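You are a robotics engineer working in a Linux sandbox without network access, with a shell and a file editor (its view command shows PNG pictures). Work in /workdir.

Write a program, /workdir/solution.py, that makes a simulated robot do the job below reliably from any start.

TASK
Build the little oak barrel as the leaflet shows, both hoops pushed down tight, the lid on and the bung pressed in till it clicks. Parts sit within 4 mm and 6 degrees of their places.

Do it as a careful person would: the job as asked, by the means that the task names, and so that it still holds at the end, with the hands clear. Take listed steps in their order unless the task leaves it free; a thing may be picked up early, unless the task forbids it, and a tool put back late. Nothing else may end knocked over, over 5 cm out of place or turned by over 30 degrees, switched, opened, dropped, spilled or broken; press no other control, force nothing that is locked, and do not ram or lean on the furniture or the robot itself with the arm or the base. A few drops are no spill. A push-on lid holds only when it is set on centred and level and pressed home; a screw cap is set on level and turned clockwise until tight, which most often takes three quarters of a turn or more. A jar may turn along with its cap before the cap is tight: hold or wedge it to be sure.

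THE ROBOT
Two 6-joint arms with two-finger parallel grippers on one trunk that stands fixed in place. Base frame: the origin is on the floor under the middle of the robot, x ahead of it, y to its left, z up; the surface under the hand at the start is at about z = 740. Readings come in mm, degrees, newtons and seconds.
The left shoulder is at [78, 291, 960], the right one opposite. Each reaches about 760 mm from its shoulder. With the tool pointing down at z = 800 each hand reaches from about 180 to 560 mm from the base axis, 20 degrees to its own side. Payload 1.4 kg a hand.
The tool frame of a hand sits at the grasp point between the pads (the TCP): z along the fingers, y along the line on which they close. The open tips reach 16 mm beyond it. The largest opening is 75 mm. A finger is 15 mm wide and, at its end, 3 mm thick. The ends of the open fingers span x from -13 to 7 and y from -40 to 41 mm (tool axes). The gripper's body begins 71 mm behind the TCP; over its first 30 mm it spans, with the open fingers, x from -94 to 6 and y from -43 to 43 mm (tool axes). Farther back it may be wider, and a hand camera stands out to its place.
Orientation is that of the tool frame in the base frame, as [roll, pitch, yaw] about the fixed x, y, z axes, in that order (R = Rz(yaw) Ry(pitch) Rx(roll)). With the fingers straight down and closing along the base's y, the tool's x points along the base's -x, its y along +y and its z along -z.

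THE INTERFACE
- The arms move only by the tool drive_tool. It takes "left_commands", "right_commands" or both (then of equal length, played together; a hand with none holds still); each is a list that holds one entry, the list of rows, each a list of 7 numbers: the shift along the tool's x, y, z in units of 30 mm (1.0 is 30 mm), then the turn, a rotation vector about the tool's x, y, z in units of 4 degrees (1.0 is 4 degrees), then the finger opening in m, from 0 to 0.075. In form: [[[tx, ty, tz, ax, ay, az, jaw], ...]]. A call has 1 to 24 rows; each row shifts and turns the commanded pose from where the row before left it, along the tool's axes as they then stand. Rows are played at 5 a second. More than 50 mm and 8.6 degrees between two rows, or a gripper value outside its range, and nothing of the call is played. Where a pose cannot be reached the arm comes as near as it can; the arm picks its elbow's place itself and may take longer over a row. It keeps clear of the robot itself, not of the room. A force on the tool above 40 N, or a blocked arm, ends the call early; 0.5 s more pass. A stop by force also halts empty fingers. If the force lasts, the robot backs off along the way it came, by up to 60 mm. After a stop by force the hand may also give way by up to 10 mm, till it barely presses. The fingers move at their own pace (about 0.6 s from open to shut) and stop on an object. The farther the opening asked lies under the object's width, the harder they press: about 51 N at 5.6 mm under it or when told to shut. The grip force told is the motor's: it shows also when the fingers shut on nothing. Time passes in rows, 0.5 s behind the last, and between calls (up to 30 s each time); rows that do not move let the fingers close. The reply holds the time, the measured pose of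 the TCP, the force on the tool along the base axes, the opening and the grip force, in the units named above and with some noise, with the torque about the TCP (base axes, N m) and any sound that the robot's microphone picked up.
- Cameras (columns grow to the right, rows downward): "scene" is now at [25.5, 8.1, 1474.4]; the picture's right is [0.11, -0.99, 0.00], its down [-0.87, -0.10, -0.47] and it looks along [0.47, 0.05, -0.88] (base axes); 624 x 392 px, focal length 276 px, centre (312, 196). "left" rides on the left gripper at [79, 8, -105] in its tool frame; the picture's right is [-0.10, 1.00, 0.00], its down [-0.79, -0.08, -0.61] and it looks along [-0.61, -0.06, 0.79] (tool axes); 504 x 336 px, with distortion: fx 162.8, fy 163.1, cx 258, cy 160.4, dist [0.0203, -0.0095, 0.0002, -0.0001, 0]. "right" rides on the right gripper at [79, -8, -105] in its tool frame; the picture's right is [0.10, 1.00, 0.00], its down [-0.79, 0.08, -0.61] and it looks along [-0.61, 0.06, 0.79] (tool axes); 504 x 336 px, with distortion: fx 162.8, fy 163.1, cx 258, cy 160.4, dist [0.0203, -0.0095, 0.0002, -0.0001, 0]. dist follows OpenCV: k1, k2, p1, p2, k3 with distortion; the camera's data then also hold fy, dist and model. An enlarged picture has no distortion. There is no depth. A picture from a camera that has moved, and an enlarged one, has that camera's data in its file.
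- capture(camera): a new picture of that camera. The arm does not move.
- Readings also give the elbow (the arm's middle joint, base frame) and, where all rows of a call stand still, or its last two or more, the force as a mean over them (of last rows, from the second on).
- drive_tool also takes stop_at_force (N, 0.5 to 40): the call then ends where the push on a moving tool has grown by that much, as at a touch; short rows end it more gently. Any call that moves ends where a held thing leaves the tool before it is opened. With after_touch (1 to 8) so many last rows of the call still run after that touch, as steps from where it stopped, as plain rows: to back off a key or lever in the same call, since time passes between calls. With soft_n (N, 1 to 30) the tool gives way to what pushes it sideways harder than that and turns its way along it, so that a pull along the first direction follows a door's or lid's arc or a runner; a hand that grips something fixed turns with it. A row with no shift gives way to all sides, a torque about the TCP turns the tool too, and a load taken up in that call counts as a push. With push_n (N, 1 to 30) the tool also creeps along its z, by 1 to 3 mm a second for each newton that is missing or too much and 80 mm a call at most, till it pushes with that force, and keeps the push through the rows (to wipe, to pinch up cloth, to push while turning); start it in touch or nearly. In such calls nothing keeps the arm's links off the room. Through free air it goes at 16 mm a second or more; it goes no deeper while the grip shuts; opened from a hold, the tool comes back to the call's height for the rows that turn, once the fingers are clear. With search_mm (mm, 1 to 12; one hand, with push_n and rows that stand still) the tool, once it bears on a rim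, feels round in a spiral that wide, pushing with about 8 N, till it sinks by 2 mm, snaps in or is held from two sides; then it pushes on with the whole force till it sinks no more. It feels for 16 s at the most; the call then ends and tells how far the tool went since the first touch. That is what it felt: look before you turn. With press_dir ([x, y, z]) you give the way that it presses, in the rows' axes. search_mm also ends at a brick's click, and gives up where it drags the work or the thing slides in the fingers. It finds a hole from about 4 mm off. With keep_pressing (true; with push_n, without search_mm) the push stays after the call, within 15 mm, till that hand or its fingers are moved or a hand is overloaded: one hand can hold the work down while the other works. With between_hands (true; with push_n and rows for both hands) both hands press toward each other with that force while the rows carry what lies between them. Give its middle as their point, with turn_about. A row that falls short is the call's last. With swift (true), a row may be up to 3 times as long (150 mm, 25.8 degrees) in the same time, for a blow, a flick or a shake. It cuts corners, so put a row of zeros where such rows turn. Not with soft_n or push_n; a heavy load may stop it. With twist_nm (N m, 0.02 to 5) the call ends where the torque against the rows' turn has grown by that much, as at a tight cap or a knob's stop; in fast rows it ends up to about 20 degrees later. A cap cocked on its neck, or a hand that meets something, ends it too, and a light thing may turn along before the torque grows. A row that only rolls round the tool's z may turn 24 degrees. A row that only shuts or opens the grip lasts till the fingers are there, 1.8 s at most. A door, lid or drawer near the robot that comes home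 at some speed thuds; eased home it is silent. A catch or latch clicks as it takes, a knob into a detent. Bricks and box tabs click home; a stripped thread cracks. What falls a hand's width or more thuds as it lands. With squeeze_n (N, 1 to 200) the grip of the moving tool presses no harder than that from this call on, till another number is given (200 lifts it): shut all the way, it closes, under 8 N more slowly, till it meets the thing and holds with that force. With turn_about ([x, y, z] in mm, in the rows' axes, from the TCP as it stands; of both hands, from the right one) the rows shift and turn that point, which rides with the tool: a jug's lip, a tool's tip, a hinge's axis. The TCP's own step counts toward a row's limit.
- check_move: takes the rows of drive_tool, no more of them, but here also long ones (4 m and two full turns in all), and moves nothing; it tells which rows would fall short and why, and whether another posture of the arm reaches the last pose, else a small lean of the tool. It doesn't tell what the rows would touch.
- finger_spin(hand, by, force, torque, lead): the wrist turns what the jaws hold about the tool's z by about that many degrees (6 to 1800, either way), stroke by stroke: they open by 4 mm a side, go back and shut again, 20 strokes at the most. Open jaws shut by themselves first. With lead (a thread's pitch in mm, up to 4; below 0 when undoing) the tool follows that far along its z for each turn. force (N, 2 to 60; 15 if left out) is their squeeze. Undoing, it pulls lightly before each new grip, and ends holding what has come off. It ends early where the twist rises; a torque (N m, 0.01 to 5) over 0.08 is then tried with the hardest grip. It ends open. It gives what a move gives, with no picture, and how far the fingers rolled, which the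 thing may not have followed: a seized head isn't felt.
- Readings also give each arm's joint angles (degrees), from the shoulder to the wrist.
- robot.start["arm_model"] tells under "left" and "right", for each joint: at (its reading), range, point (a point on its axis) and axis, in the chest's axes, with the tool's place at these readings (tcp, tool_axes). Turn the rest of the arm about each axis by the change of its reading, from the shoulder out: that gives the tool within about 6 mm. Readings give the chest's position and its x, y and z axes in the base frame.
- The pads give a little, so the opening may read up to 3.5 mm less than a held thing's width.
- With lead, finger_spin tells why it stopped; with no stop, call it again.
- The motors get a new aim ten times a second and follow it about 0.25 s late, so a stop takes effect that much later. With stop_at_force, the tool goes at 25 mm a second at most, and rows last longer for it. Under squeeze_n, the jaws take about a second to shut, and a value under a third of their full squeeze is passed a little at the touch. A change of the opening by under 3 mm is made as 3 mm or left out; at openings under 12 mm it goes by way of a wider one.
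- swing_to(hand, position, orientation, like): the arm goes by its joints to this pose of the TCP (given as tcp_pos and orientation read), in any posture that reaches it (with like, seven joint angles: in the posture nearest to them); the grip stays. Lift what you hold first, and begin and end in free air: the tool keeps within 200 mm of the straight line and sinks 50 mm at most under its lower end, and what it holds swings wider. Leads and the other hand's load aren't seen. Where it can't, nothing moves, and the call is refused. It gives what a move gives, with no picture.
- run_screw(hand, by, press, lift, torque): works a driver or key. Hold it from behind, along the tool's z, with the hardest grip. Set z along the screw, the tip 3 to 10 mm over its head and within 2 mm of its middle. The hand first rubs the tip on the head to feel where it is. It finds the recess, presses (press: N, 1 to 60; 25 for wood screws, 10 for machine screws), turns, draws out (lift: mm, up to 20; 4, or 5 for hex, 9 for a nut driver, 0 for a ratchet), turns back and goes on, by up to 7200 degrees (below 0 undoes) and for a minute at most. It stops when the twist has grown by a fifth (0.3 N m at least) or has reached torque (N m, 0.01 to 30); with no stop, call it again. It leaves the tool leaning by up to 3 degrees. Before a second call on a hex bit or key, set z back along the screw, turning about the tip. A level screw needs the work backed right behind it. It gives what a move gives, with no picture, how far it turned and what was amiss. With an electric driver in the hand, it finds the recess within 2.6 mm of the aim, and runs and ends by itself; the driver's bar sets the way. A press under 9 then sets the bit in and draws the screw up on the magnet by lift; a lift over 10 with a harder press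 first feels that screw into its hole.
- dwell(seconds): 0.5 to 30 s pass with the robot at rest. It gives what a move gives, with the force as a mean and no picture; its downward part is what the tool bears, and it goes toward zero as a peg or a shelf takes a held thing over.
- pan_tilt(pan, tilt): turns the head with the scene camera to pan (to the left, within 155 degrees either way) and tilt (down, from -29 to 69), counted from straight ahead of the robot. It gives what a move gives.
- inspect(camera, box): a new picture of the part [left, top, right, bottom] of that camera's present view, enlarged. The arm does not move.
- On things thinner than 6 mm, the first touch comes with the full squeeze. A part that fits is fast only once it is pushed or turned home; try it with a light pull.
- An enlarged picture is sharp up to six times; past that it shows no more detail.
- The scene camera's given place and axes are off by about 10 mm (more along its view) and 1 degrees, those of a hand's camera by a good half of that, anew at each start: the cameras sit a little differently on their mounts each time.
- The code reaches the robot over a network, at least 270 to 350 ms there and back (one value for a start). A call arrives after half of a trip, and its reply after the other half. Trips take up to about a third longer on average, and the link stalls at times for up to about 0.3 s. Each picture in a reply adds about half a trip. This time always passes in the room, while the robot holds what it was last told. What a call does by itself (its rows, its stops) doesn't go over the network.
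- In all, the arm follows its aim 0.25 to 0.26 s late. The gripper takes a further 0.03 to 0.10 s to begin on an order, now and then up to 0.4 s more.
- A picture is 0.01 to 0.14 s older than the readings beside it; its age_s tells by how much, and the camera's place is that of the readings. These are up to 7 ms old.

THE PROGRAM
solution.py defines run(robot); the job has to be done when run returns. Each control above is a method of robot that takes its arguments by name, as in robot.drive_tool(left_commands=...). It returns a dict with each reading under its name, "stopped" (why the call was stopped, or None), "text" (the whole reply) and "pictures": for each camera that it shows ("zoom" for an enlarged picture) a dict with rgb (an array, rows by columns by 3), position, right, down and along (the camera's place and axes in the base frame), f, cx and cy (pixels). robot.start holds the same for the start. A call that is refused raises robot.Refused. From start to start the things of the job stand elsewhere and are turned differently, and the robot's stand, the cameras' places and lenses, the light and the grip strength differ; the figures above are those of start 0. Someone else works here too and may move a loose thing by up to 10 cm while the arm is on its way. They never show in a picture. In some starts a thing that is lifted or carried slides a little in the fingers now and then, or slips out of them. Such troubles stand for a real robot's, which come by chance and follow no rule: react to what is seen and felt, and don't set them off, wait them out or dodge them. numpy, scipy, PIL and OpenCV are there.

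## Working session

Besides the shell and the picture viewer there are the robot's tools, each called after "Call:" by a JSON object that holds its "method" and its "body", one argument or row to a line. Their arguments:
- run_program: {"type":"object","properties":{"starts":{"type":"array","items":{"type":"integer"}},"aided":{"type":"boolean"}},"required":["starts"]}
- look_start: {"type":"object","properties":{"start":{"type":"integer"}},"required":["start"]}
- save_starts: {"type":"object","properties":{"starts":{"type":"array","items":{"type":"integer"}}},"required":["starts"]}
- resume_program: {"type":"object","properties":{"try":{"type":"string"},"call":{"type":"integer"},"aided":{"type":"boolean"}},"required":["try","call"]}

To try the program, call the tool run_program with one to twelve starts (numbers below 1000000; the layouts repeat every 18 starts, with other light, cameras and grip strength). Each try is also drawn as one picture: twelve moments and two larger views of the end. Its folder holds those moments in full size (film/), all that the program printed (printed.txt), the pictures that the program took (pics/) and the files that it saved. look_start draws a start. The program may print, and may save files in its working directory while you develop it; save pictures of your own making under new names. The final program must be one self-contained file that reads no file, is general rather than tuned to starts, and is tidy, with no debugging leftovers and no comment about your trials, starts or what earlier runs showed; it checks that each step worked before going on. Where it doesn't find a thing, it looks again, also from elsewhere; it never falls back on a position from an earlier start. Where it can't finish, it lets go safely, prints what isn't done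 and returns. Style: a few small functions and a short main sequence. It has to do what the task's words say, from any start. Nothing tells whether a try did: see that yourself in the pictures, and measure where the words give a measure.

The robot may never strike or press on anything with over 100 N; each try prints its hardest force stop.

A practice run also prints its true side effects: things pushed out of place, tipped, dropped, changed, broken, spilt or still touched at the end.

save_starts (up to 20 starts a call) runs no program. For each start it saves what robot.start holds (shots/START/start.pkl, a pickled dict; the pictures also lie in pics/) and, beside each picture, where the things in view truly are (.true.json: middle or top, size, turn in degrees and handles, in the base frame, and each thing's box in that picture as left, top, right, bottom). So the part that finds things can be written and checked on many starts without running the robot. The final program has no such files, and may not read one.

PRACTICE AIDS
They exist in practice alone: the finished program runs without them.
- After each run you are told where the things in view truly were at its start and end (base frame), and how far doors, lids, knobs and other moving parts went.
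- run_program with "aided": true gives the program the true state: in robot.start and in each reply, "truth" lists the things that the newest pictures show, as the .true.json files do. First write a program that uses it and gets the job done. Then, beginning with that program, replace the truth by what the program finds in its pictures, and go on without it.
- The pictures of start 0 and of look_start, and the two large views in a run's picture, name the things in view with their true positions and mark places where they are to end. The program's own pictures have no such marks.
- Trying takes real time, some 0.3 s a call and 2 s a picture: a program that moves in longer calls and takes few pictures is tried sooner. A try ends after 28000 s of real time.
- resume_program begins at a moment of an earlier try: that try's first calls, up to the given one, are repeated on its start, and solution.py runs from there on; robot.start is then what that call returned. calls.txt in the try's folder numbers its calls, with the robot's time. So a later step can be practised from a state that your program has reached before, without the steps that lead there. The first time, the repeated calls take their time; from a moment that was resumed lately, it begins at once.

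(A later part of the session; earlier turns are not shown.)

Call:
{"method": "run_program", "body": {
  "starts": [2000,2001,2002,2003,2004,2005,2006,2007,2008,2009,2010,2011]
}}

```text
start 2000: the program ran to its end; ended at 944 s after 575 calls; force stops 0; side effects: none; picture: runs/073_start2000/film.png
truly, at the start (base frame, mm): barrel foot middle [478.0, -69.0, 752.0], turned -120.0 degrees; oak stave middle [376.0, -207.0, 751.0], turned -147.0 degrees; oak stave middle [374.0, -282.0, 751.0], turned -150.0 degrees; oak stave middle [354.0, -374.0, 751.0], turned 175.0 degrees; oak stave middle [350.0, -458.0, 751.0], turned 151.0 degrees; oak stave middle [332.0, 64.0, 751.0], turned -156.0 degrees; oak stave middle [303.0, 136.0, 751.0], turned -150.0 degrees; oak stave middle [329.0, 216.0, 751.0], turned 115.0 degrees; oak stave middle [336.0, 354.0, 751.0], turned -177.0 degrees; large hoop middle [507.0, 101.0, 748.0], turned 175.0 degrees; small hoop middle [579.0, 368.0, 748.0], turned 29.0 degrees; barrel lid middle [559.0, -344.0, 755.0], turned -119.0 degrees; cork bung middle [296.0, -546.0, 755.0], turned 109.0 degrees
truly, at the end (base frame, mm): barrel foot middle [334.0, -1.0, 752.0], turned -112.0 degrees; oak stave middle [383.0, -21.0, 824.0], turned -22.0 degrees; oak stave middle [355.0, -49.0, 824.0], turned -67.0 degrees; oak stave middle [315.0, -50.0, 824.0], turned -112.0 degrees; oak stave middle [286.0, -21.0, 824.0], turned -157.0 degrees; oak stave middle [314.0, 48.0, 824.0], turned 113.0 degrees; oak stave middle [383.0, 20.0, 824.0], turned 23.0 degrees; oak stave middle [354.0, 48.0, 824.0], turned 68.0 degrees; oak stave middle [286.0, 19.0, 824.0], turned 158.0 degrees; large hoop middle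 [334.0, -1.0, 865.0], turned -162.0 degrees; small hoop middle [334.0, -1.0, 890.0], turned -54.0 degrees; barrel lid middle [336.0, -1.0, 912.0], turned -67.0 degrees; cork bung middle [336.0, -1.0, 917.0], turned -53.0 degrees
Trying again: the foot is not where it was
Trying again: stopped in row 3 (right hand): the held thing left the tool; the commanded pose is now the measured one
The barrel is built.

start 2001: the program ran to its end; ended at 850 s after 509 calls; force stops 0; side effects: none; picture: runs/073_start2001/film.png
truly, at the start (base frame, mm): barrel foot middle [320.0, 93.0, 752.0], turned 86.0 degrees; oak stave middle [315.0, -59.0, 751.0], turned -148.0 degrees; oak stave middle [273.0, -153.0, 751.0], turned -151.0 degrees; oak stave middle [279.0, -235.0, 751.0], turned -170.0 degrees; oak stave middle [400.0, -355.0, 751.0], turned 152.0 degrees; oak stave middle [248.0, 211.0, 751.0], turned -144.0 degrees; oak stave middle [259.0, 297.0, 751.0], turned -141.0 degrees; oak stave middle [272.0, 377.0, 751.0], turned 122.0 degrees; oak stave middle [310.0, 480.0, 751.0], turned 147.0 degrees; large hoop middle [494.0, 151.0, 748.0], turned -172.0 degrees; small hoop middle [480.0, 362.0, 748.0], turned 10.0 degrees; barrel lid middle [516.0, -87.0, 755.0], turned 89.0 degrees; cork bung middle [426.0, -123.0, 755.0], turned 174.0 degrees; barrel leaflet middle [696.0, 105.0, 873.0], turned -94.0 degrees
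truly, at the end (base frame, mm): barrel foot middle [329.0, 13.0, 752.0], turned 74.0 degrees; oak stave middle [355.0, -33.0, 824.0], turned -61.0 degrees; oak stave middle [380.0, -1.0, 824.0], turned -16.0 degrees; oak stave middle [315.0, -37.0, 824.0], turned -106.0 degrees; oak stave middle [283.0, -12.0, 824.0], turned -151.0 degrees; oak stave middle [376.0, 39.0, 824.0], turned 29.0 degrees; oak stave middle [344.0, 64.0, 824.0], turned 74.0 degrees; oak stave middle [304.0, 60.0, 824.0], turned 119.0 degrees; oak stave middle [279.0, 29.0, 824.0], turned 164.0 degrees; large hoop middle [330.0, 14.0, 865.0], turned -144.0 degrees; small hoop middle [330.0, 14.0, 890.0], turned -86.0 degrees; barrel lid middle [331.0, 14.0, 912.0], turned 119.0 degrees; cork bung middle [331.0, 14.0, 917.0], turned -165.0 degrees; folded teal t-shirt middle [353.0, -681.0, 771.0], turned -89.0 degrees; folded teal t-shirt middle [344.0, -678.0, 750.0], turned -91.0 degrees
Trying again: stopped in row 4 (left hand): the held thing left the tool; the commanded pose is now the measured one
Trying again: stopped in row 6 (left hand): the held thing left the tool; the commanded pose is now the measured one
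The barrel is built.

start 2002: the program ran to its end; ended at 919 s after 532 calls; force stops 0; side effects: none; picture: runs/073_start2002/film.png
truly, at the start (base frame, mm): barrel foot middle [315.0, -60.0, 752.0], turned 85.0 degrees; oak stave middle [338.0, -186.0, 751.0], turned -159.0 degrees; oak stave middle [300.0, -300.0, 751.0], turned -148.0 degrees; oak stave middle [310.0, -375.0, 751.0], turned -177.0 degrees; oak stave middle [384.0, -485.0, 751.0], turned 165.0 degrees; oak stave middle [309.0, 51.0, 751.0], turned -148.0 degrees; oak stave middle [362.0, 138.0, 751.0], turned -148.0 degrees; oak stave middle [338.0, 224.0, 751.0], turned 126.0 degrees; oak stave middle [327.0, 335.0, 751.0], turned 147.0 degrees; large hoop middle [534.0, 145.0, 748.0], turned -170.0 degrees; small hoop middle [541.0, 346.0, 748.0], turned 26.0 degrees; barrel lid middle [538.0, -135.0, 755.0], turned -42.0 degrees; cork bung middle [617.0, -365.0, 755.0], turned -24.0 degrees
truly, at the end (base frame, mm): barrel foot middle [330.0, 12.0, 752.0], turned 69.0 degrees; oak stave middle [380.0, -7.0, 824.0], turned -21.0 degrees; oak stave middle [352.0, -36.0, 824.0], turned -66.0 degrees; oak stave middle [312.0, -38.0, 824.0], turned -111.0 degrees; oak stave middle [283.0, -10.0, 824.0], turned -156.0 degrees; oak stave middle [282.0, 30.0, 824.0], turned 159.0 degrees; oak stave middle [379.0, 33.0, 824.0], turned 24.0 degrees; oak stave middle [349.0, 61.0, 824.0], turned 69.0 degrees; oak stave middle [309.0, 60.0, 824.0], turned 114.0 degrees; large hoop middle [331.0, 12.0, 865.0], turned 169.0 degrees; small hoop middle [331.0, 12.0, 890.0], turned -73.0 degrees; barrel lid middle [332.0, 12.0, 912.0], turned -21.0 degrees; cork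 bung middle [332.0, 12.0, 917.0], turned 7.0 degrees
Trying again: the stave is not where it was
Trying again: stopped in row 6 (left hand): the held thing left the tool; the commanded pose is now the measured one
Trying again: stopped in row 11 (left hand): the held thing left the tool; the commanded pose is now the measured one
The barrel is built.

start 2003: the program ran to its end; ended at 827 s after 476 calls; force stops 0; side effects: none; picture: runs/073_start2003/film.png
truly, at the start (base frame, mm): barrel foot middle [449.0, -87.0, 752.0], turned -178.0 degrees; oak stave middle [375.0, -206.0, 751.0], turned -157.0 degrees; oak stave middle [342.0, -286.0, 751.0], turned -158.0 degrees; oak stave middle [332.0, -367.0, 751.0], turned -176.0 degrees; oak stave middle [422.0, -506.0, 751.0], turned 161.0 degrees; oak stave middle [390.0, 37.0, 751.0], turned -150.0 degrees; oak stave middle [312.0, 126.0, 751.0], turned -157.0 degrees; oak stave middle [320.0, 218.0, 751.0], turned 130.0 degrees; oak stave middle [337.0, 331.0, 751.0], turned 168.0 degrees; large hoop middle [516.0, 152.0, 748.0], turned 173.0 degrees; small hoop middle [530.0, 337.0, 748.0], turned -92.0 degrees; barrel lid middle [530.0, -255.0, 755.0], turned -86.0 degrees; cork bung middle [486.0, -419.0, 755.0], turned -123.0 degrees; barrel leaflet middle [711.0, -74.0, 873.0], turned -86.0 degrees
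truly, at the end (base frame, mm): barrel foot middle [330.0, -11.0, 752.0], turned -158.0 degrees; oak stave middle [379.0, -31.0, 824.0], turned -23.0 degrees; oak stave middle [350.0, -60.0, 824.0], turned -68.0 degrees; oak stave middle [310.0, -59.0, 824.0], turned -113.0 degrees; oak stave middle [281.0, -30.0, 824.0], turned -158.0 degrees; oak stave middle [282.0, 10.0, 824.0], turned 157.0 degrees; oak stave middle [379.0, 9.0, 824.0], turned 22.0 degrees; oak stave middle [351.0, 38.0, 824.0], turned 67.0 degrees; oak stave middle [311.0, 38.0, 824.0], turned 112.0 degrees; large hoop middle [330.0, -11.0, 865.0], turned -165.0 degrees; small hoop middle [330.0, -11.0, 890.0], turned 169.0 degrees; barrel lid middle [331.0, -10.0, 912.0], turned -23.0 degrees; cork bung middle [331.0, -10.0, 917.0], turned -58.0 degrees
The barrel is built.

start 2004: the program ran to its end; ended at 911 s after 518 calls; force stops 0; side effects: none; picture: runs/073_start2004/film.png
truly, at the start (base frame, mm): barrel foot middle [482.0, -7.0, 752.0], turned -50.0 degrees; oak stave middle [291.0, -164.0, 751.0], turned -161.0 degrees; oak stave middle [279.0, -243.0, 751.0], turned -153.0 degrees; oak stave middle [276.0, -328.0, 751.0], turned -176.0 degrees; oak stave middle [303.0, -419.0, 751.0], turned 141.0 degrees; oak stave middle [255.0, 83.0, 751.0], turned -133.0 degrees; oak stave middle [257.0, 195.0, 751.0], turned -151.0 degrees; oak stave middle [287.0, 275.0, 751.0], turned 121.0 degrees; oak stave middle [317.0, 377.0, 751.0], turned 178.0 degrees; large hoop middle [455.0, 160.0, 748.0], turned -180.0 degrees; small hoop middle [516.0, 372.0, 748.0], turned -46.0 degrees; barrel lid middle [472.0, -227.0, 755.0], turned -134.0 degrees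; cork bung middle [448.0, -358.0, 755.0], turned 57.0 degrees; barrel leaflet middle [703.0, -105.0, 873.0], turned -95.0 degrees
truly, at the end (base frame, mm): barrel foot middle [333.0, 0.0, 752.0], turned -66.0 degrees; oak stave middle [382.0, -19.0, 824.0], turned -21.0 degrees; oak stave middle [354.0, -48.0, 824.0], turned -66.0 degrees; oak stave middle [314.0, -49.0, 824.0], turned -111.0 degrees; oak stave middle [285.0, -22.0, 824.0], turned -156.0 degrees; oak stave middle [284.0, 19.0, 824.0], turned 159.0 degrees; oak stave middle [381.0, 21.0, 824.0], turned 24.0 degrees; oak stave middle [352.0, 49.0, 824.0], turned 69.0 degrees; oak stave middle [311.0, 48.0, 824.0], turned 114.0 degrees; large hoop middle [333.0, 0.0, 866.0], turned -156.0 degrees; small hoop middle [333.0, 0.0, 890.0], turned -145.0 degrees; barrel lid middle [334.0, 1.0, 912.0], turned -65.0 degrees; cork bung middle [334.0, 1.0, 917.0], turned -97.0 degrees
Trying again: the stave is not where it was
The barrel is built.

start 2005: the program ran to its end; ended at 917 s after 551 calls; force stops 0; side effects: none; picture: runs/073_start2005/film.png
truly, at the start (base frame, mm): barrel foot middle [460.0, 101.0, 752.0], turned 88.0 degrees; oak stave middle [297.0, -58.0, 751.0], turned -147.0 degrees; oak stave middle [281.0, -140.0, 751.0], turned -155.0 degrees; oak stave middle [282.0, -227.0, 751.0], turned -172.0 degrees; oak stave middle [255.0, -346.0, 751.0], turned 151.0 degrees; oak stave middle [286.0, 171.0, 751.0], turned -144.0 degrees; oak stave middle [302.0, 275.0, 751.0], turned -144.0 degrees; oak stave middle [286.0, 358.0, 751.0], turned 121.0 degrees; oak stave middle [274.0, 498.0, 751.0], turned 138.0 degrees; large hoop middle [503.0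, 280.0, 748.0], turned 150.0 degrees; small hoop middle [456.0, 530.0, 748.0], turned -68.0 degrees; barrel lid middle [473.0, -51.0, 755.0], turned 114.0 degrees; cork bung middle [313.0, 66.0, 755.0], turned 28.0 degrees
truly, at the end (base frame, mm): barrel foot middle [317.0, -1.0, 752.0], turned 69.0 degrees; oak stave middle [338.0, -49.0, 824.0], turned -66.0 degrees; oak stave middle [366.0, -20.0, 824.0], turned -21.0 degrees; oak stave middle [298.0, -50.0, 824.0], turned -111.0 degrees; oak stave middle [269.0, -23.0, 824.0], turned -156.0 degrees; oak stave middle [365.0, 20.0, 824.0], turned 24.0 degrees; oak stave middle [336.0, 48.0, 824.0], turned 69.0 degrees; oak stave middle [295.0, 47.0, 824.0], turned 114.0 degrees; oak stave middle [268.0, 18.0, 824.0], turned 159.0 degrees; large hoop middle [317.0, -1.0, 866.0], turned 159.0 degrees; small hoop middle [317.0, -1.0, 890.0], turned -166.0 degrees; barrel lid middle [316.0, 0.0, 912.0], turned 159.0 degrees; cork bung middle [316.0, 0.0, 917.0], turned 94.0 degrees; folded teal t-shirt middle [353.0, -681.0, 771.0], turned -89.0 degrees; folded teal t-shirt middle [344.0, -678.0, 750.0], turned -91.0 degrees
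Trying again: the stave is not where it was
Trying again: stopped in row 6 (right hand): the held thing left the tool; the commanded pose is now the measured one
Trying again: stopped in row 8 (right hand): the held thing left the tool; the commanded pose is now the measured one
The barrel is built.

start 2006: the program ran to its end; ended at 902 s after 529 calls; force stops 0; side effects: none; picture: runs/073_start2006/film.png
truly, at the start (base frame, mm): barrel foot middle [386.0, -11.0, 752.0], turned -119.0 degrees; oak stave middle [318.0, -146.0, 751.0], turned -155.0 degrees; oak stave middle [347.0, -237.0, 751.0], turned -155.0 degrees; oak stave middle [396.0, -322.0, 751.0], turned -179.0 degrees; oak stave middle [386.0, -420.0, 751.0], turned 169.0 degrees; oak stave middle [329.0, 113.0, 751.0], turned -151.0 degrees; oak stave middle [318.0, 202.0, 751.0], turned -149.0 degrees; oak stave middle [343.0, 280.0, 751.0], turned 118.0 degrees; oak stave middle [352.0, 392.0, 751.0], turned 137.0 degrees; large hoop middle [514.0, 159.0, 748.0], turned -180.0 degrees; small hoop middle [602.0, 370.0, 748.0], turned -40.0 degrees; barrel lid middle [519.0, -176.0, 755.0], turned -163.0 degrees; cork bung middle [597.0, -340.0, 755.0], turned 116.0 degrees; barrel leaflet middle [709.0, -75.0, 873.0], turned -90.0 degrees
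truly, at the end (base frame, mm): barrel foot middle [322.0, 4.0, 752.0], turned -113.0 degrees; oak stave middle [371.0, -16.0, 824.0], turned -23.0 degrees; oak stave middle [342.0, -45.0, 824.0], turned -68.0 degrees; oak stave middle [302.0, -45.0, 824.0], turned -113.0 degrees; oak stave middle [273.0, -16.0, 824.0], turned -158.0 degrees; oak stave middle [302.0, 53.0, 824.0], turned 113.0 degrees; oak stave middle [371.0, 24.0, 824.0], turned 22.0 degrees; oak stave middle [342.0, 53.0, 824.0], turned 67.0 degrees; oak stave middle [273.0, 24.0, 824.0], turned 157.0 degrees; large hoop middle [322.0, 4.0, 866.0], turned -157.0 degrees; small hoop middle [322.0, 4.0, 890.0], turned -78.0 degrees; barrel lid middle [323.0, 5.0, 912.0], turned 158.0 degrees; cork bung middle [323.0, 5.0, 917.0], turned 149.0 degrees
Trying again: the lid is not where it was
The barrel is built.

start 2007: the program ran to its end; ended at 907 s after 536 calls; force stops 0; side effects: none; picture: runs/073_start2007/film.png
truly, at the start (base frame, mm): barrel foot middle [451.0, 32.0, 752.0], turned 135.0 degrees; oak stave middle [388.0, -96.0, 751.0], turned -151.0 degrees; oak stave middle [270.0, -180.0, 751.0], turned -143.0 degrees; oak stave middle [278.0, -277.0, 751.0], turned -172.0 degrees; oak stave middle [285.0, -399.0, 751.0], turned 131.0 degrees; oak stave middle [261.0, 118.0, 751.0], turned -146.0 degrees; oak stave middle [243.0, 199.0, 751.0], turned -150.0 degrees; oak stave middle [277.0, 290.0, 751.0], turned 133.0 degrees; oak stave middle [263.0, 443.0, 751.0], turned 168.0 degrees; large hoop middle [453.0, 208.0, 748.0], turned 174.0 degrees; small hoop middle [449.0, 376.0, 748.0], turned -88.0 degrees; barrel lid middle [436.0, -217.0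, 755.0], turned -87.0 degrees; cork bung middle [554.0, -346.0, 755.0], turned 94.0 degrees; barrel leaflet middle [666.0, 57.0, 873.0], turned -89.0 degrees
truly, at the end (base frame, mm): barrel foot middle [326.0, 1.0, 752.0], turned 157.0 degrees; oak stave middle [306.0, -47.0, 824.0], turned -113.0 degrees; oak stave middle [375.0, -19.0, 824.0], turned -23.0 degrees; oak stave middle [346.0, -47.0, 824.0], turned -68.0 degrees; oak stave middle [278.0, -19.0, 824.0], turned -158.0 degrees; oak stave middle [278.0, 22.0, 824.0], turned 157.0 degrees; oak stave middle [375.0, 21.0, 824.0], turned 22.0 degrees; oak stave middle [346.0, 50.0, 824.0], turned 67.0 degrees; oak stave middle [306.0, 50.0, 824.0], turned 112.0 degrees; large hoop middle [326.0, 1.0, 865.0], turned -166.0 degrees; small hoop middle [326.0, 1.0, 890.0], turned 174.0 degrees; barrel lid middle [328.0, 2.0, 912.0], turned -23.0 degrees; cork bung middle [328.0, 2.0, 917.0], turned 140.0 degrees; folded teal t-shirt middle [353.0, -731.0, 771.0], turned -89.0 degrees; folded teal t-shirt middle [344.0, -728.0, 750.0], turned -91.0 degrees
Trying again: stopped in row 5 (left hand): the held thing left the tool; the commanded pose is now the measured one
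The barrel is built.

start 2008: the program ran to its end; ended at 1095 s after 609 calls; force stops 0; side effects: none; picture: runs/073_start2008/film.png
truly, at the start (base frame, mm): barrel foot middle [453.0, 155.0, 752.0], turned -108.0 degrees; oak stave middle [283.0, 11.0, 751.0], turned -169.0 degrees; oak stave middle [293.0, -87.0, 751.0], turned -152.0 degrees; oak stave middle [268.0, -178.0, 751.0], turned -166.0 degrees; oak stave middle [291.0, -304.0, 751.0], turned 150.0 degrees; oak stave middle [277.0, 241.0, 751.0], turned -158.0 degrees; oak stave middle [261.0, 339.0, 751.0], turned -136.0 degrees; oak stave middle [275.0, 423.0, 751.0], turned 122.0 degrees; oak stave middle [259.0, 515.0, 751.0], turned 172.0 degrees; large hoop middle [493.0, 312.0, 748.0], turned -180.0 degrees; small hoop middle [464.0, 490.0, 748.0], turned 175.0 degrees; barrel lid middle [455.0, -18.0, 755.0], turned -95.0 degrees; cork bung middle [407.0, -190.0, 755.0], turned 13.0 degrees; barrel leaflet middle [688.0, 94.0, 873.0], turned -89.0 degrees
truly, at the end (base frame, mm): barrel foot middle [324.0, 0.0, 752.0], turned -112.0 degrees; oak stave middle [304.0, -49.0, 824.0], turned -112.0 degrees; oak stave middle [275.0, -20.0, 824.0], turned -157.0 degrees; oak stave middle [372.0, -19.0, 824.0], turned -22.0 degrees; oak stave middle [344.0, -48.0, 824.0], turned -67.0 degrees; oak stave middle [372.0, 21.0, 824.0], turned 23.0 degrees; oak stave middle [343.0, 49.0, 824.0], turned 68.0 degrees; oak stave middle [303.0, 49.0, 824.0], turned 113.0 degrees; oak stave middle [275.0, 20.0, 824.0], turned 158.0 degrees; large hoop middle [324.0, 0.0, 866.0], turned 68.0 degrees; small hoop middle [324.0, 0.0, 890.0], turned 78.0 degrees; barrel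 lid middle [324.0, 0.0, 912.0], turned -67.0 degrees; cork bung middle [324.0, 1.0, 917.0], turned 35.0 degrees; folded teal t-shirt middle [353.0, -631.0, 771.0], turned -89.0 degrees; folded teal t-shirt middle [344.0, -628.0, 750.0], turned -91.0 degrees
Trying again: the stave is not where it was
Trying again: stopped in row 12 (left hand): the held thing left the tool; the commanded pose is now the measured one
Trying again: stopped in row 16 (right hand): the held thing left the tool; the commanded pose is now the measured one
Trying again: the stave is not where it was
The barrel is built.

start 2009: the program ran to its end; ended at 834 s after 495 calls; force stops 0; side effects: none; picture: runs/073_start2009/film.png
truly, at the start (base frame, mm): barrel foot middle [291.0, 53.0, 752.0], turned -92.0 degrees; oak stave middle [246.0, -75.0, 751.0], turned -144.0 degrees; oak stave middle [318.0, -183.0, 751.0], turned -148.0 degrees; oak stave middle [295.0, -274.0, 751.0], turned -179.0 degrees; oak stave middle [328.0, -393.0, 751.0], turned 136.0 degrees; oak stave middle [258.0, 158.0, 751.0], turned -151.0 degrees; oak stave middle [268.0, 227.0, 751.0], turned -148.0 degrees; oak stave middle [334.0, 317.0, 751.0], turned 120.0 degrees; oak stave middle [315.0, 400.0, 751.0], turned 166.0 degrees; large hoop middle [453.0, 175.0, 748.0], turned 99.0 degrees; small hoop middle [537.0, 475.0, 748.0], turned -142.0 degrees; barrel lid middle [448.0, -52.0, 755.0], turned 54.0 degrees; cork bung middle [481.0, -234.0, 755.0], turned 142.0 degrees; barrel leaflet middle [645.0, 112.0, 873.0], turned -90.0 degrees
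truly, at the end (base frame, mm): barrel foot middle [333.0, 7.0, 752.0], turned -112.0 degrees; oak stave middle [314.0, -41.0, 824.0], turned -112.0 degrees; oak stave middle [382.0, -12.0, 824.0], turned -22.0 degrees; oak stave middle [354.0, -41.0, 824.0], turned -67.0 degrees; oak stave middle [285.0, -13.0, 824.0], turned -157.0 degrees; oak stave middle [381.0, 28.0, 824.0], turned 23.0 degrees; oak stave middle [353.0, 56.0, 824.0], turned 68.0 degrees; oak stave middle [312.0, 56.0, 824.0], turned 113.0 degrees; oak stave middle [284.0, 27.0, 824.0], turned 158.0 degrees; large hoop middle [333.0, 8.0, 865.0], turned 120.0 degrees; small hoop middle [333.0, 8.0, 890.0], turned 118.0 degrees; barrel lid middle [334.0, 9.0, 912.0], turned 113.0 degrees; cork bung middle [334.0, 9.0, 917.0], turned 165.0 degrees; barrel leaflet middle [645.0, 112.0, 873.0], turned -90.0 degrees; folded teal t-shirt middle [353.0, -731.0, 771.0], turned -89.0 degrees; folded teal t-shirt middle [344.0, -728.0, 750.0], turned -91.0 degrees
The barrel is built.

start 2010: the program ran to its end; ended at 873 s after 511 calls; force stops 0; side effects: none; picture: runs/073_start2010/film.png
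truly, at the start (base frame, mm): barrel foot middle [476.0, 63.0, 752.0], turned -125.0 degrees; oak stave middle [259.0, -68.0, 751.0], turned -156.0 degrees; oak stave middle [277.0, -148.0, 751.0], turned -152.0 degrees; oak stave middle [247.0, -218.0, 751.0], turned -176.0 degrees; oak stave middle [284.0, -358.0, 751.0], turned 129.0 degrees; oak stave middle [275.0, 156.0, 751.0], turned -164.0 degrees; oak stave middle [264.0, 289.0, 751.0], turned -158.0 degrees; oak stave middle [275.0, 373.0, 751.0], turned 122.0 degrees; oak stave middle [315.0, 466.0, 751.0], turned 161.0 degrees; large hoop middle [460.0, 259.0, 748.0], turned -162.0 degrees; small hoop middle [527.0, 430.0, 748.0], turned 7.0 degrees; barrel lid middle [465.0, -109.0, 755.0], turned -26.0 degrees; cork bung middle [437.0, -291.0, 755.0], turned -15.0 degrees; barrel leaflet middle [699.0, 84.0, 873.0], turned -95.0 degrees
truly, at the end (base frame, mm): barrel foot middle [328.0, -7.0, 752.0], turned -113.0 degrees; oak stave middle [307.0, -55.0, 824.0], turned -113.0 degrees; oak stave middle [376.0, -27.0, 824.0], turned -23.0 degrees; oak stave middle [348.0, -55.0, 824.0], turned -68.0 degrees; oak stave middle [279.0, -27.0, 824.0], turned -158.0 degrees; oak stave middle [376.0, 13.0, 824.0], turned 22.0 degrees; oak stave middle [348.0, 42.0, 824.0], turned 67.0 degrees; oak stave middle [308.0, 42.0, 824.0], turned 112.0 degrees; oak stave middle [279.0, 14.0, 824.0], turned 157.0 degrees; large hoop middle [328.0, -7.0, 865.0], turned 86.0 degrees; small hoop middle [328.0, -7.0, 890.0], turned -92.0 degrees; barrel lid middle [329.0, -7.0, 912.0], turned -67.0 degrees; cork bung middle [329.0, -7.0, 917.0], turned 7.0 degrees; folded teal t-shirt middle [353.0, -681.0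, 771.0], turned -89.0 degrees; folded teal t-shirt middle [344.0, -678.0, 750.0], turned -91.0 degrees
Trying again: the stave is not where it was
The barrel is built.

start 2011: the program ran to its end; ended at 808 s after 486 calls; force stops 0; side effects: none; picture: runs/073_start2011/film.png
truly, at the start (base frame, mm): barrel foot middle [471.0, 76.0, 752.0], turned -42.0 degrees; oak stave middle [343.0, -66.0, 751.0], turned -149.0 degrees; oak stave middle [329.0, -143.0, 751.0], turned -153.0 degrees; oak stave middle [299.0, -237.0, 751.0], turned -172.0 degrees; oak stave middle [313.0, -340.0, 751.0], turned 136.0 degrees; oak stave middle [308.0, 208.0, 751.0], turned -154.0 degrees; oak stave middle [304.0, 280.0, 751.0], turned -149.0 degrees; oak stave middle [341.0, 369.0, 751.0], turned 117.0 degrees; oak stave middle [390.0, 493.0, 751.0], turned -173.0 degrees; large hoop middle [508.0, 255.0, 748.0], turned 179.0 degrees; small hoop middle [625.0, 418.0, 748.0], turned -10.0 degrees; barrel lid middle [485.0, -173.0, 755.0], turned -176.0 degrees; cork bung middle [487.0, -317.0, 755.0], turned 178.0 degrees
truly, at the end (base frame, mm): barrel foot middle [316.0, -6.0, 752.0], turned -66.0 degrees; oak stave middle [297.0, -55.0, 824.0], turned -111.0 degrees; oak stave middle [365.0, -25.0, 824.0], turned -21.0 degrees; oak stave middle [338.0, -54.0, 824.0], turned -66.0 degrees; oak stave middle [268.0, -27.0, 824.0], turned -156.0 degrees; oak stave middle [365.0, 15.0, 824.0], turned 24.0 degrees; oak stave middle [336.0, 43.0, 824.0], turned 69.0 degrees; oak stave middle [295.0, 43.0, 824.0], turned 114.0 degrees; oak stave middle [267.0, 14.0, 824.0], turned 159.0 degrees; large hoop middle [316.0, -6.0, 865.0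], turned 66.0 degrees; small hoop middle [316.0, -6.0, 890.0], turned -152.0 degrees; barrel lid middle [318.0, -5.0, 912.0], turned 158.0 degrees; cork bung middle [318.0, -5.0, 917.0], turned 66.0 degrees; folded teal t-shirt middle [403.0, -681.0, 771.0], turned -89.0 degrees; folded teal t-shirt middle [394.0, -678.0, 750.0], turned -91.0 degrees
The barrel is built.
```

```bash
cd /workdir/runs; ls 073_start2000 073_start2000/film; ls 073_start2000/pics | tail -5; python3 - <<'E'
import cv2, glob, numpy as np
ims=[]
for s in range(2000,2012):
    f=sorted(glob.glob(f'073_start{s}/pics/*.png'))
    im=cv2.imread(f[-1]) if f else None
    if im is None: im=cv2.imread(sorted(glob.glob(f'073_start{s}/film/*.png'))[-1])
    h,w=im.shape[:2]
    c=cv2.resize(im[int(h*.25):int(h*.85), int(w*.33):int(w*.67)],(400,440),interpolation=cv2.INTER_CUBIC)
    cv2.putText(c,str(s),(5,25),0,.8,(255,255,255),2); ims.append(c)
cv2.imwrite('/tmp/ends.png',np.vstack([np.hstack(ims[i:i+4]) for i in (0,4,8)]))
E
```

```text
073_start2000:
calls.txt
film
film.png
pics
printed.txt
solution.py

073_start2000/film:
00_0s.png
01_42s.png
02_80s.png
03_106s.png
04_153s.png
05_220s.png
06_312s.png
07_435s.png
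08_600s.png
09_705s.png
10_825s.png
11_944s.png
625_zoom.png
626_zoom.json
626_zoom.png
627_zoom.json
627_zoom.png
```

View /tmp/ends.png

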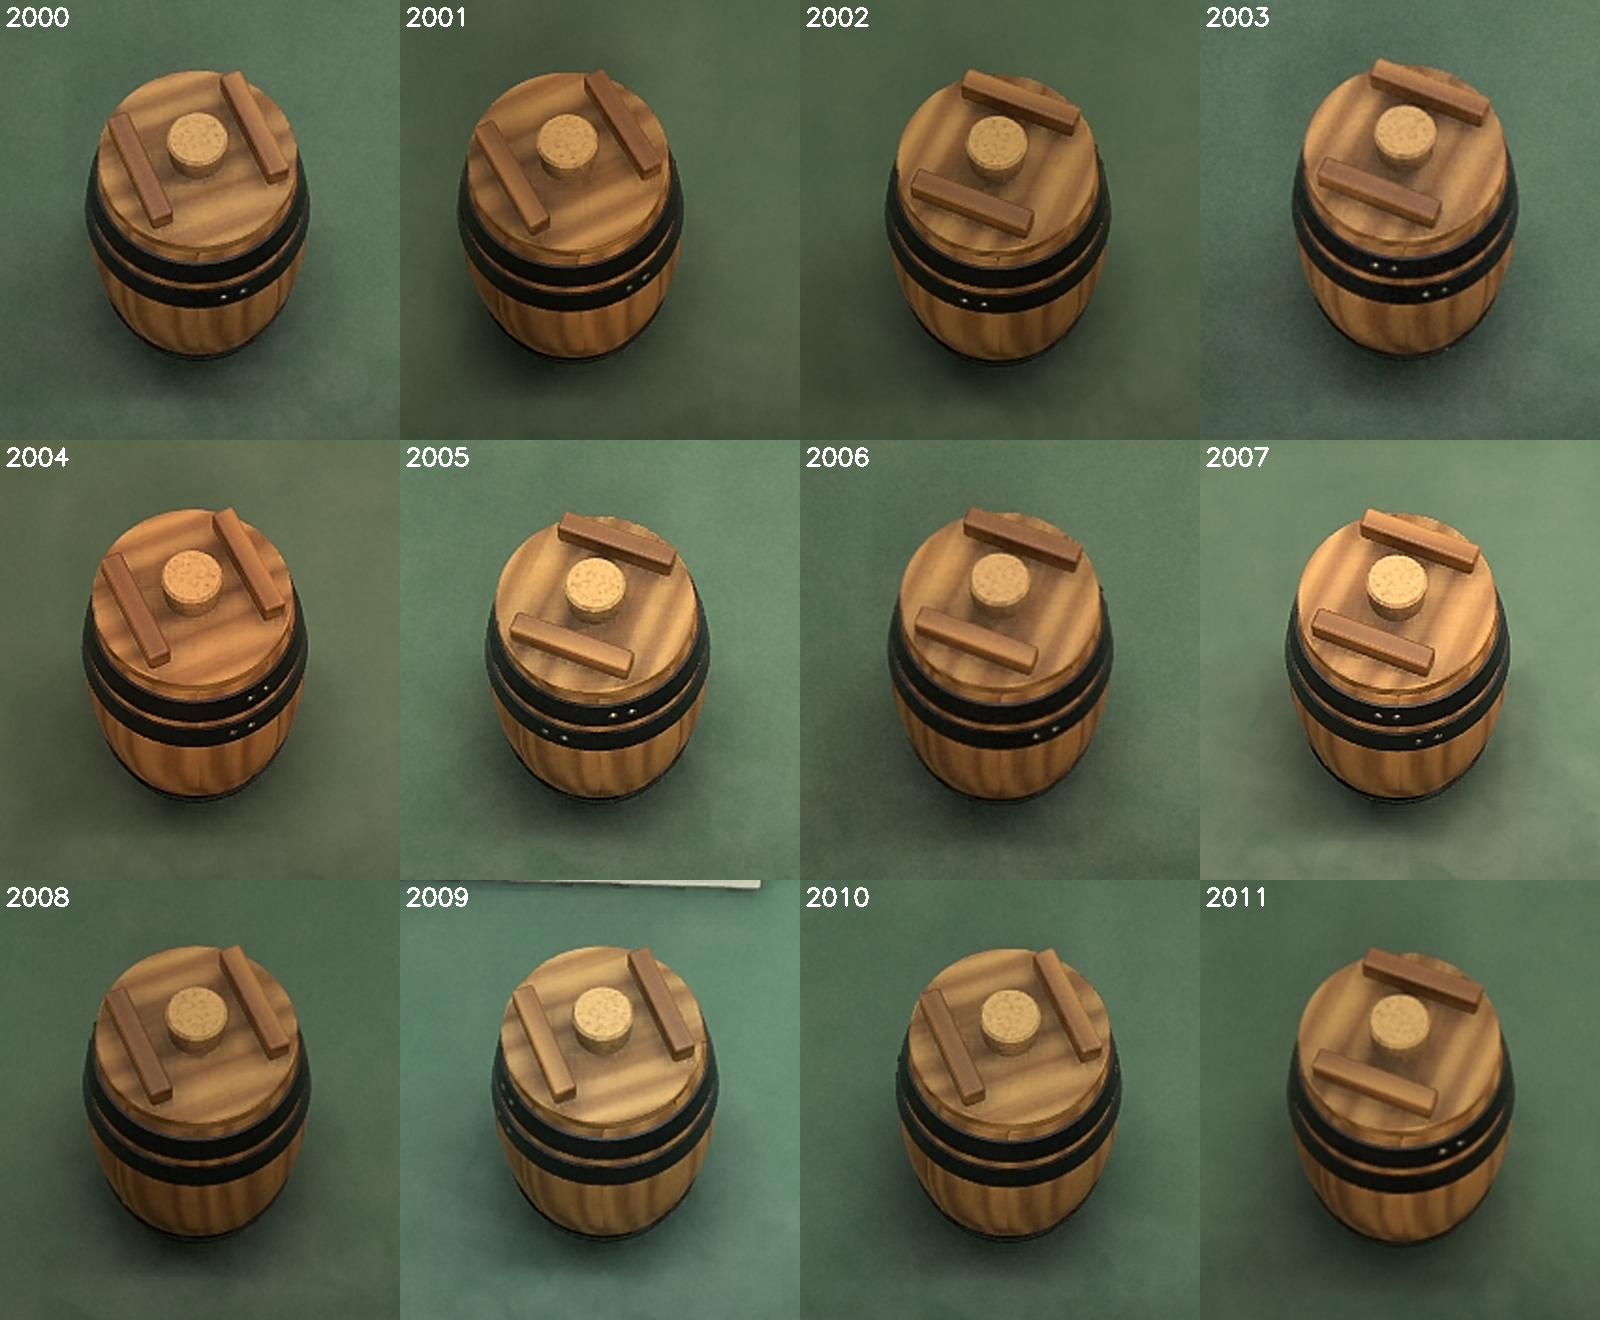

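```bash
cd /workdir && cmp solution.py dev/old/final_073.py && echo same && python3 -c "import ast;ast.parse(open('solution.py').read());print('parses')" && wc -l solution.py && grep -nE "open\(|pickle|truth|np\.load|imread|imwrite|\.save\(" solution.py; grep -nE "^(import|from) " solution.py; tail -60 solution.py
```

```text
same
parses
1618 solution.py
7:import numpy as np
8:import cv2
9:from scipy.spatial.distance import cdist
10:from scipy.spatial.transform import Rotation as Rot

def recover(rig):
    """Draws the hands back, and takes stock."""
    w = rig.world
    for hand in SIDE:
        if w.on(hand) and rig.grip(hand, 0) < .4 * rig.gripped[hand]:
            w.parent.pop(w.on(hand)[0])
        if not w.on(hand) and rig.jaw[hand] < 1:
            rig.grip(hand, min(w.gap[hand] + 16, 75))
    for hand in sorted(SIDE, key=lambda h: len(w.on(h))):
        back = shift(z=60) @ w.pose(hand) if w.on(hand) else w.pose(hand) @ shift(z=-50)
        if margin(hand, w.reading_for(hand, back)) > 0:
            rig.slide(hand, back)
    rest_hands(rig)
    for name in w.held():
        try:
            regard(rig, name)
        except Trouble:
            let_go(rig, w.parent[name])
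    survey(rig)


def build(rig):
    """Works through the steps, taking stock after each one that goes wrong, and at the end."""
    failures, shaken = 0, False
    for _ in range(80):
        try:
            if shaken or not undone(rig):
                recover(rig)
            if not undone(rig):
                break
            do_step(rig, undone(rig)[0])
            failures, shaken = max(failures - 1, 0), False
        except Exception as trouble:
            print(f'Trying again: {trouble}')
            failures, shaken = failures + 1, True
            if failures == 7:
                break


def withdraw(rig):
    """Leaves both hands empty and clear of the work."""
    try:
        for hand in SIDE:
            let_go(rig, hand)
        rest_hands(rig)
    except Exception as trouble:
        print(f'The hands stay where they are: {trouble}')


def run(robot):
    rig = Rig(robot)
    try:
        survey(rig)
        calibrate(rig)
        build(rig)
    except Exception as trouble:
        print(f'Stopped: {trouble}')
    withdraw(rig)
    print('Not done: ' + ', '.join(undone(rig)) if undone(rig) else 'The barrel is built.')
```

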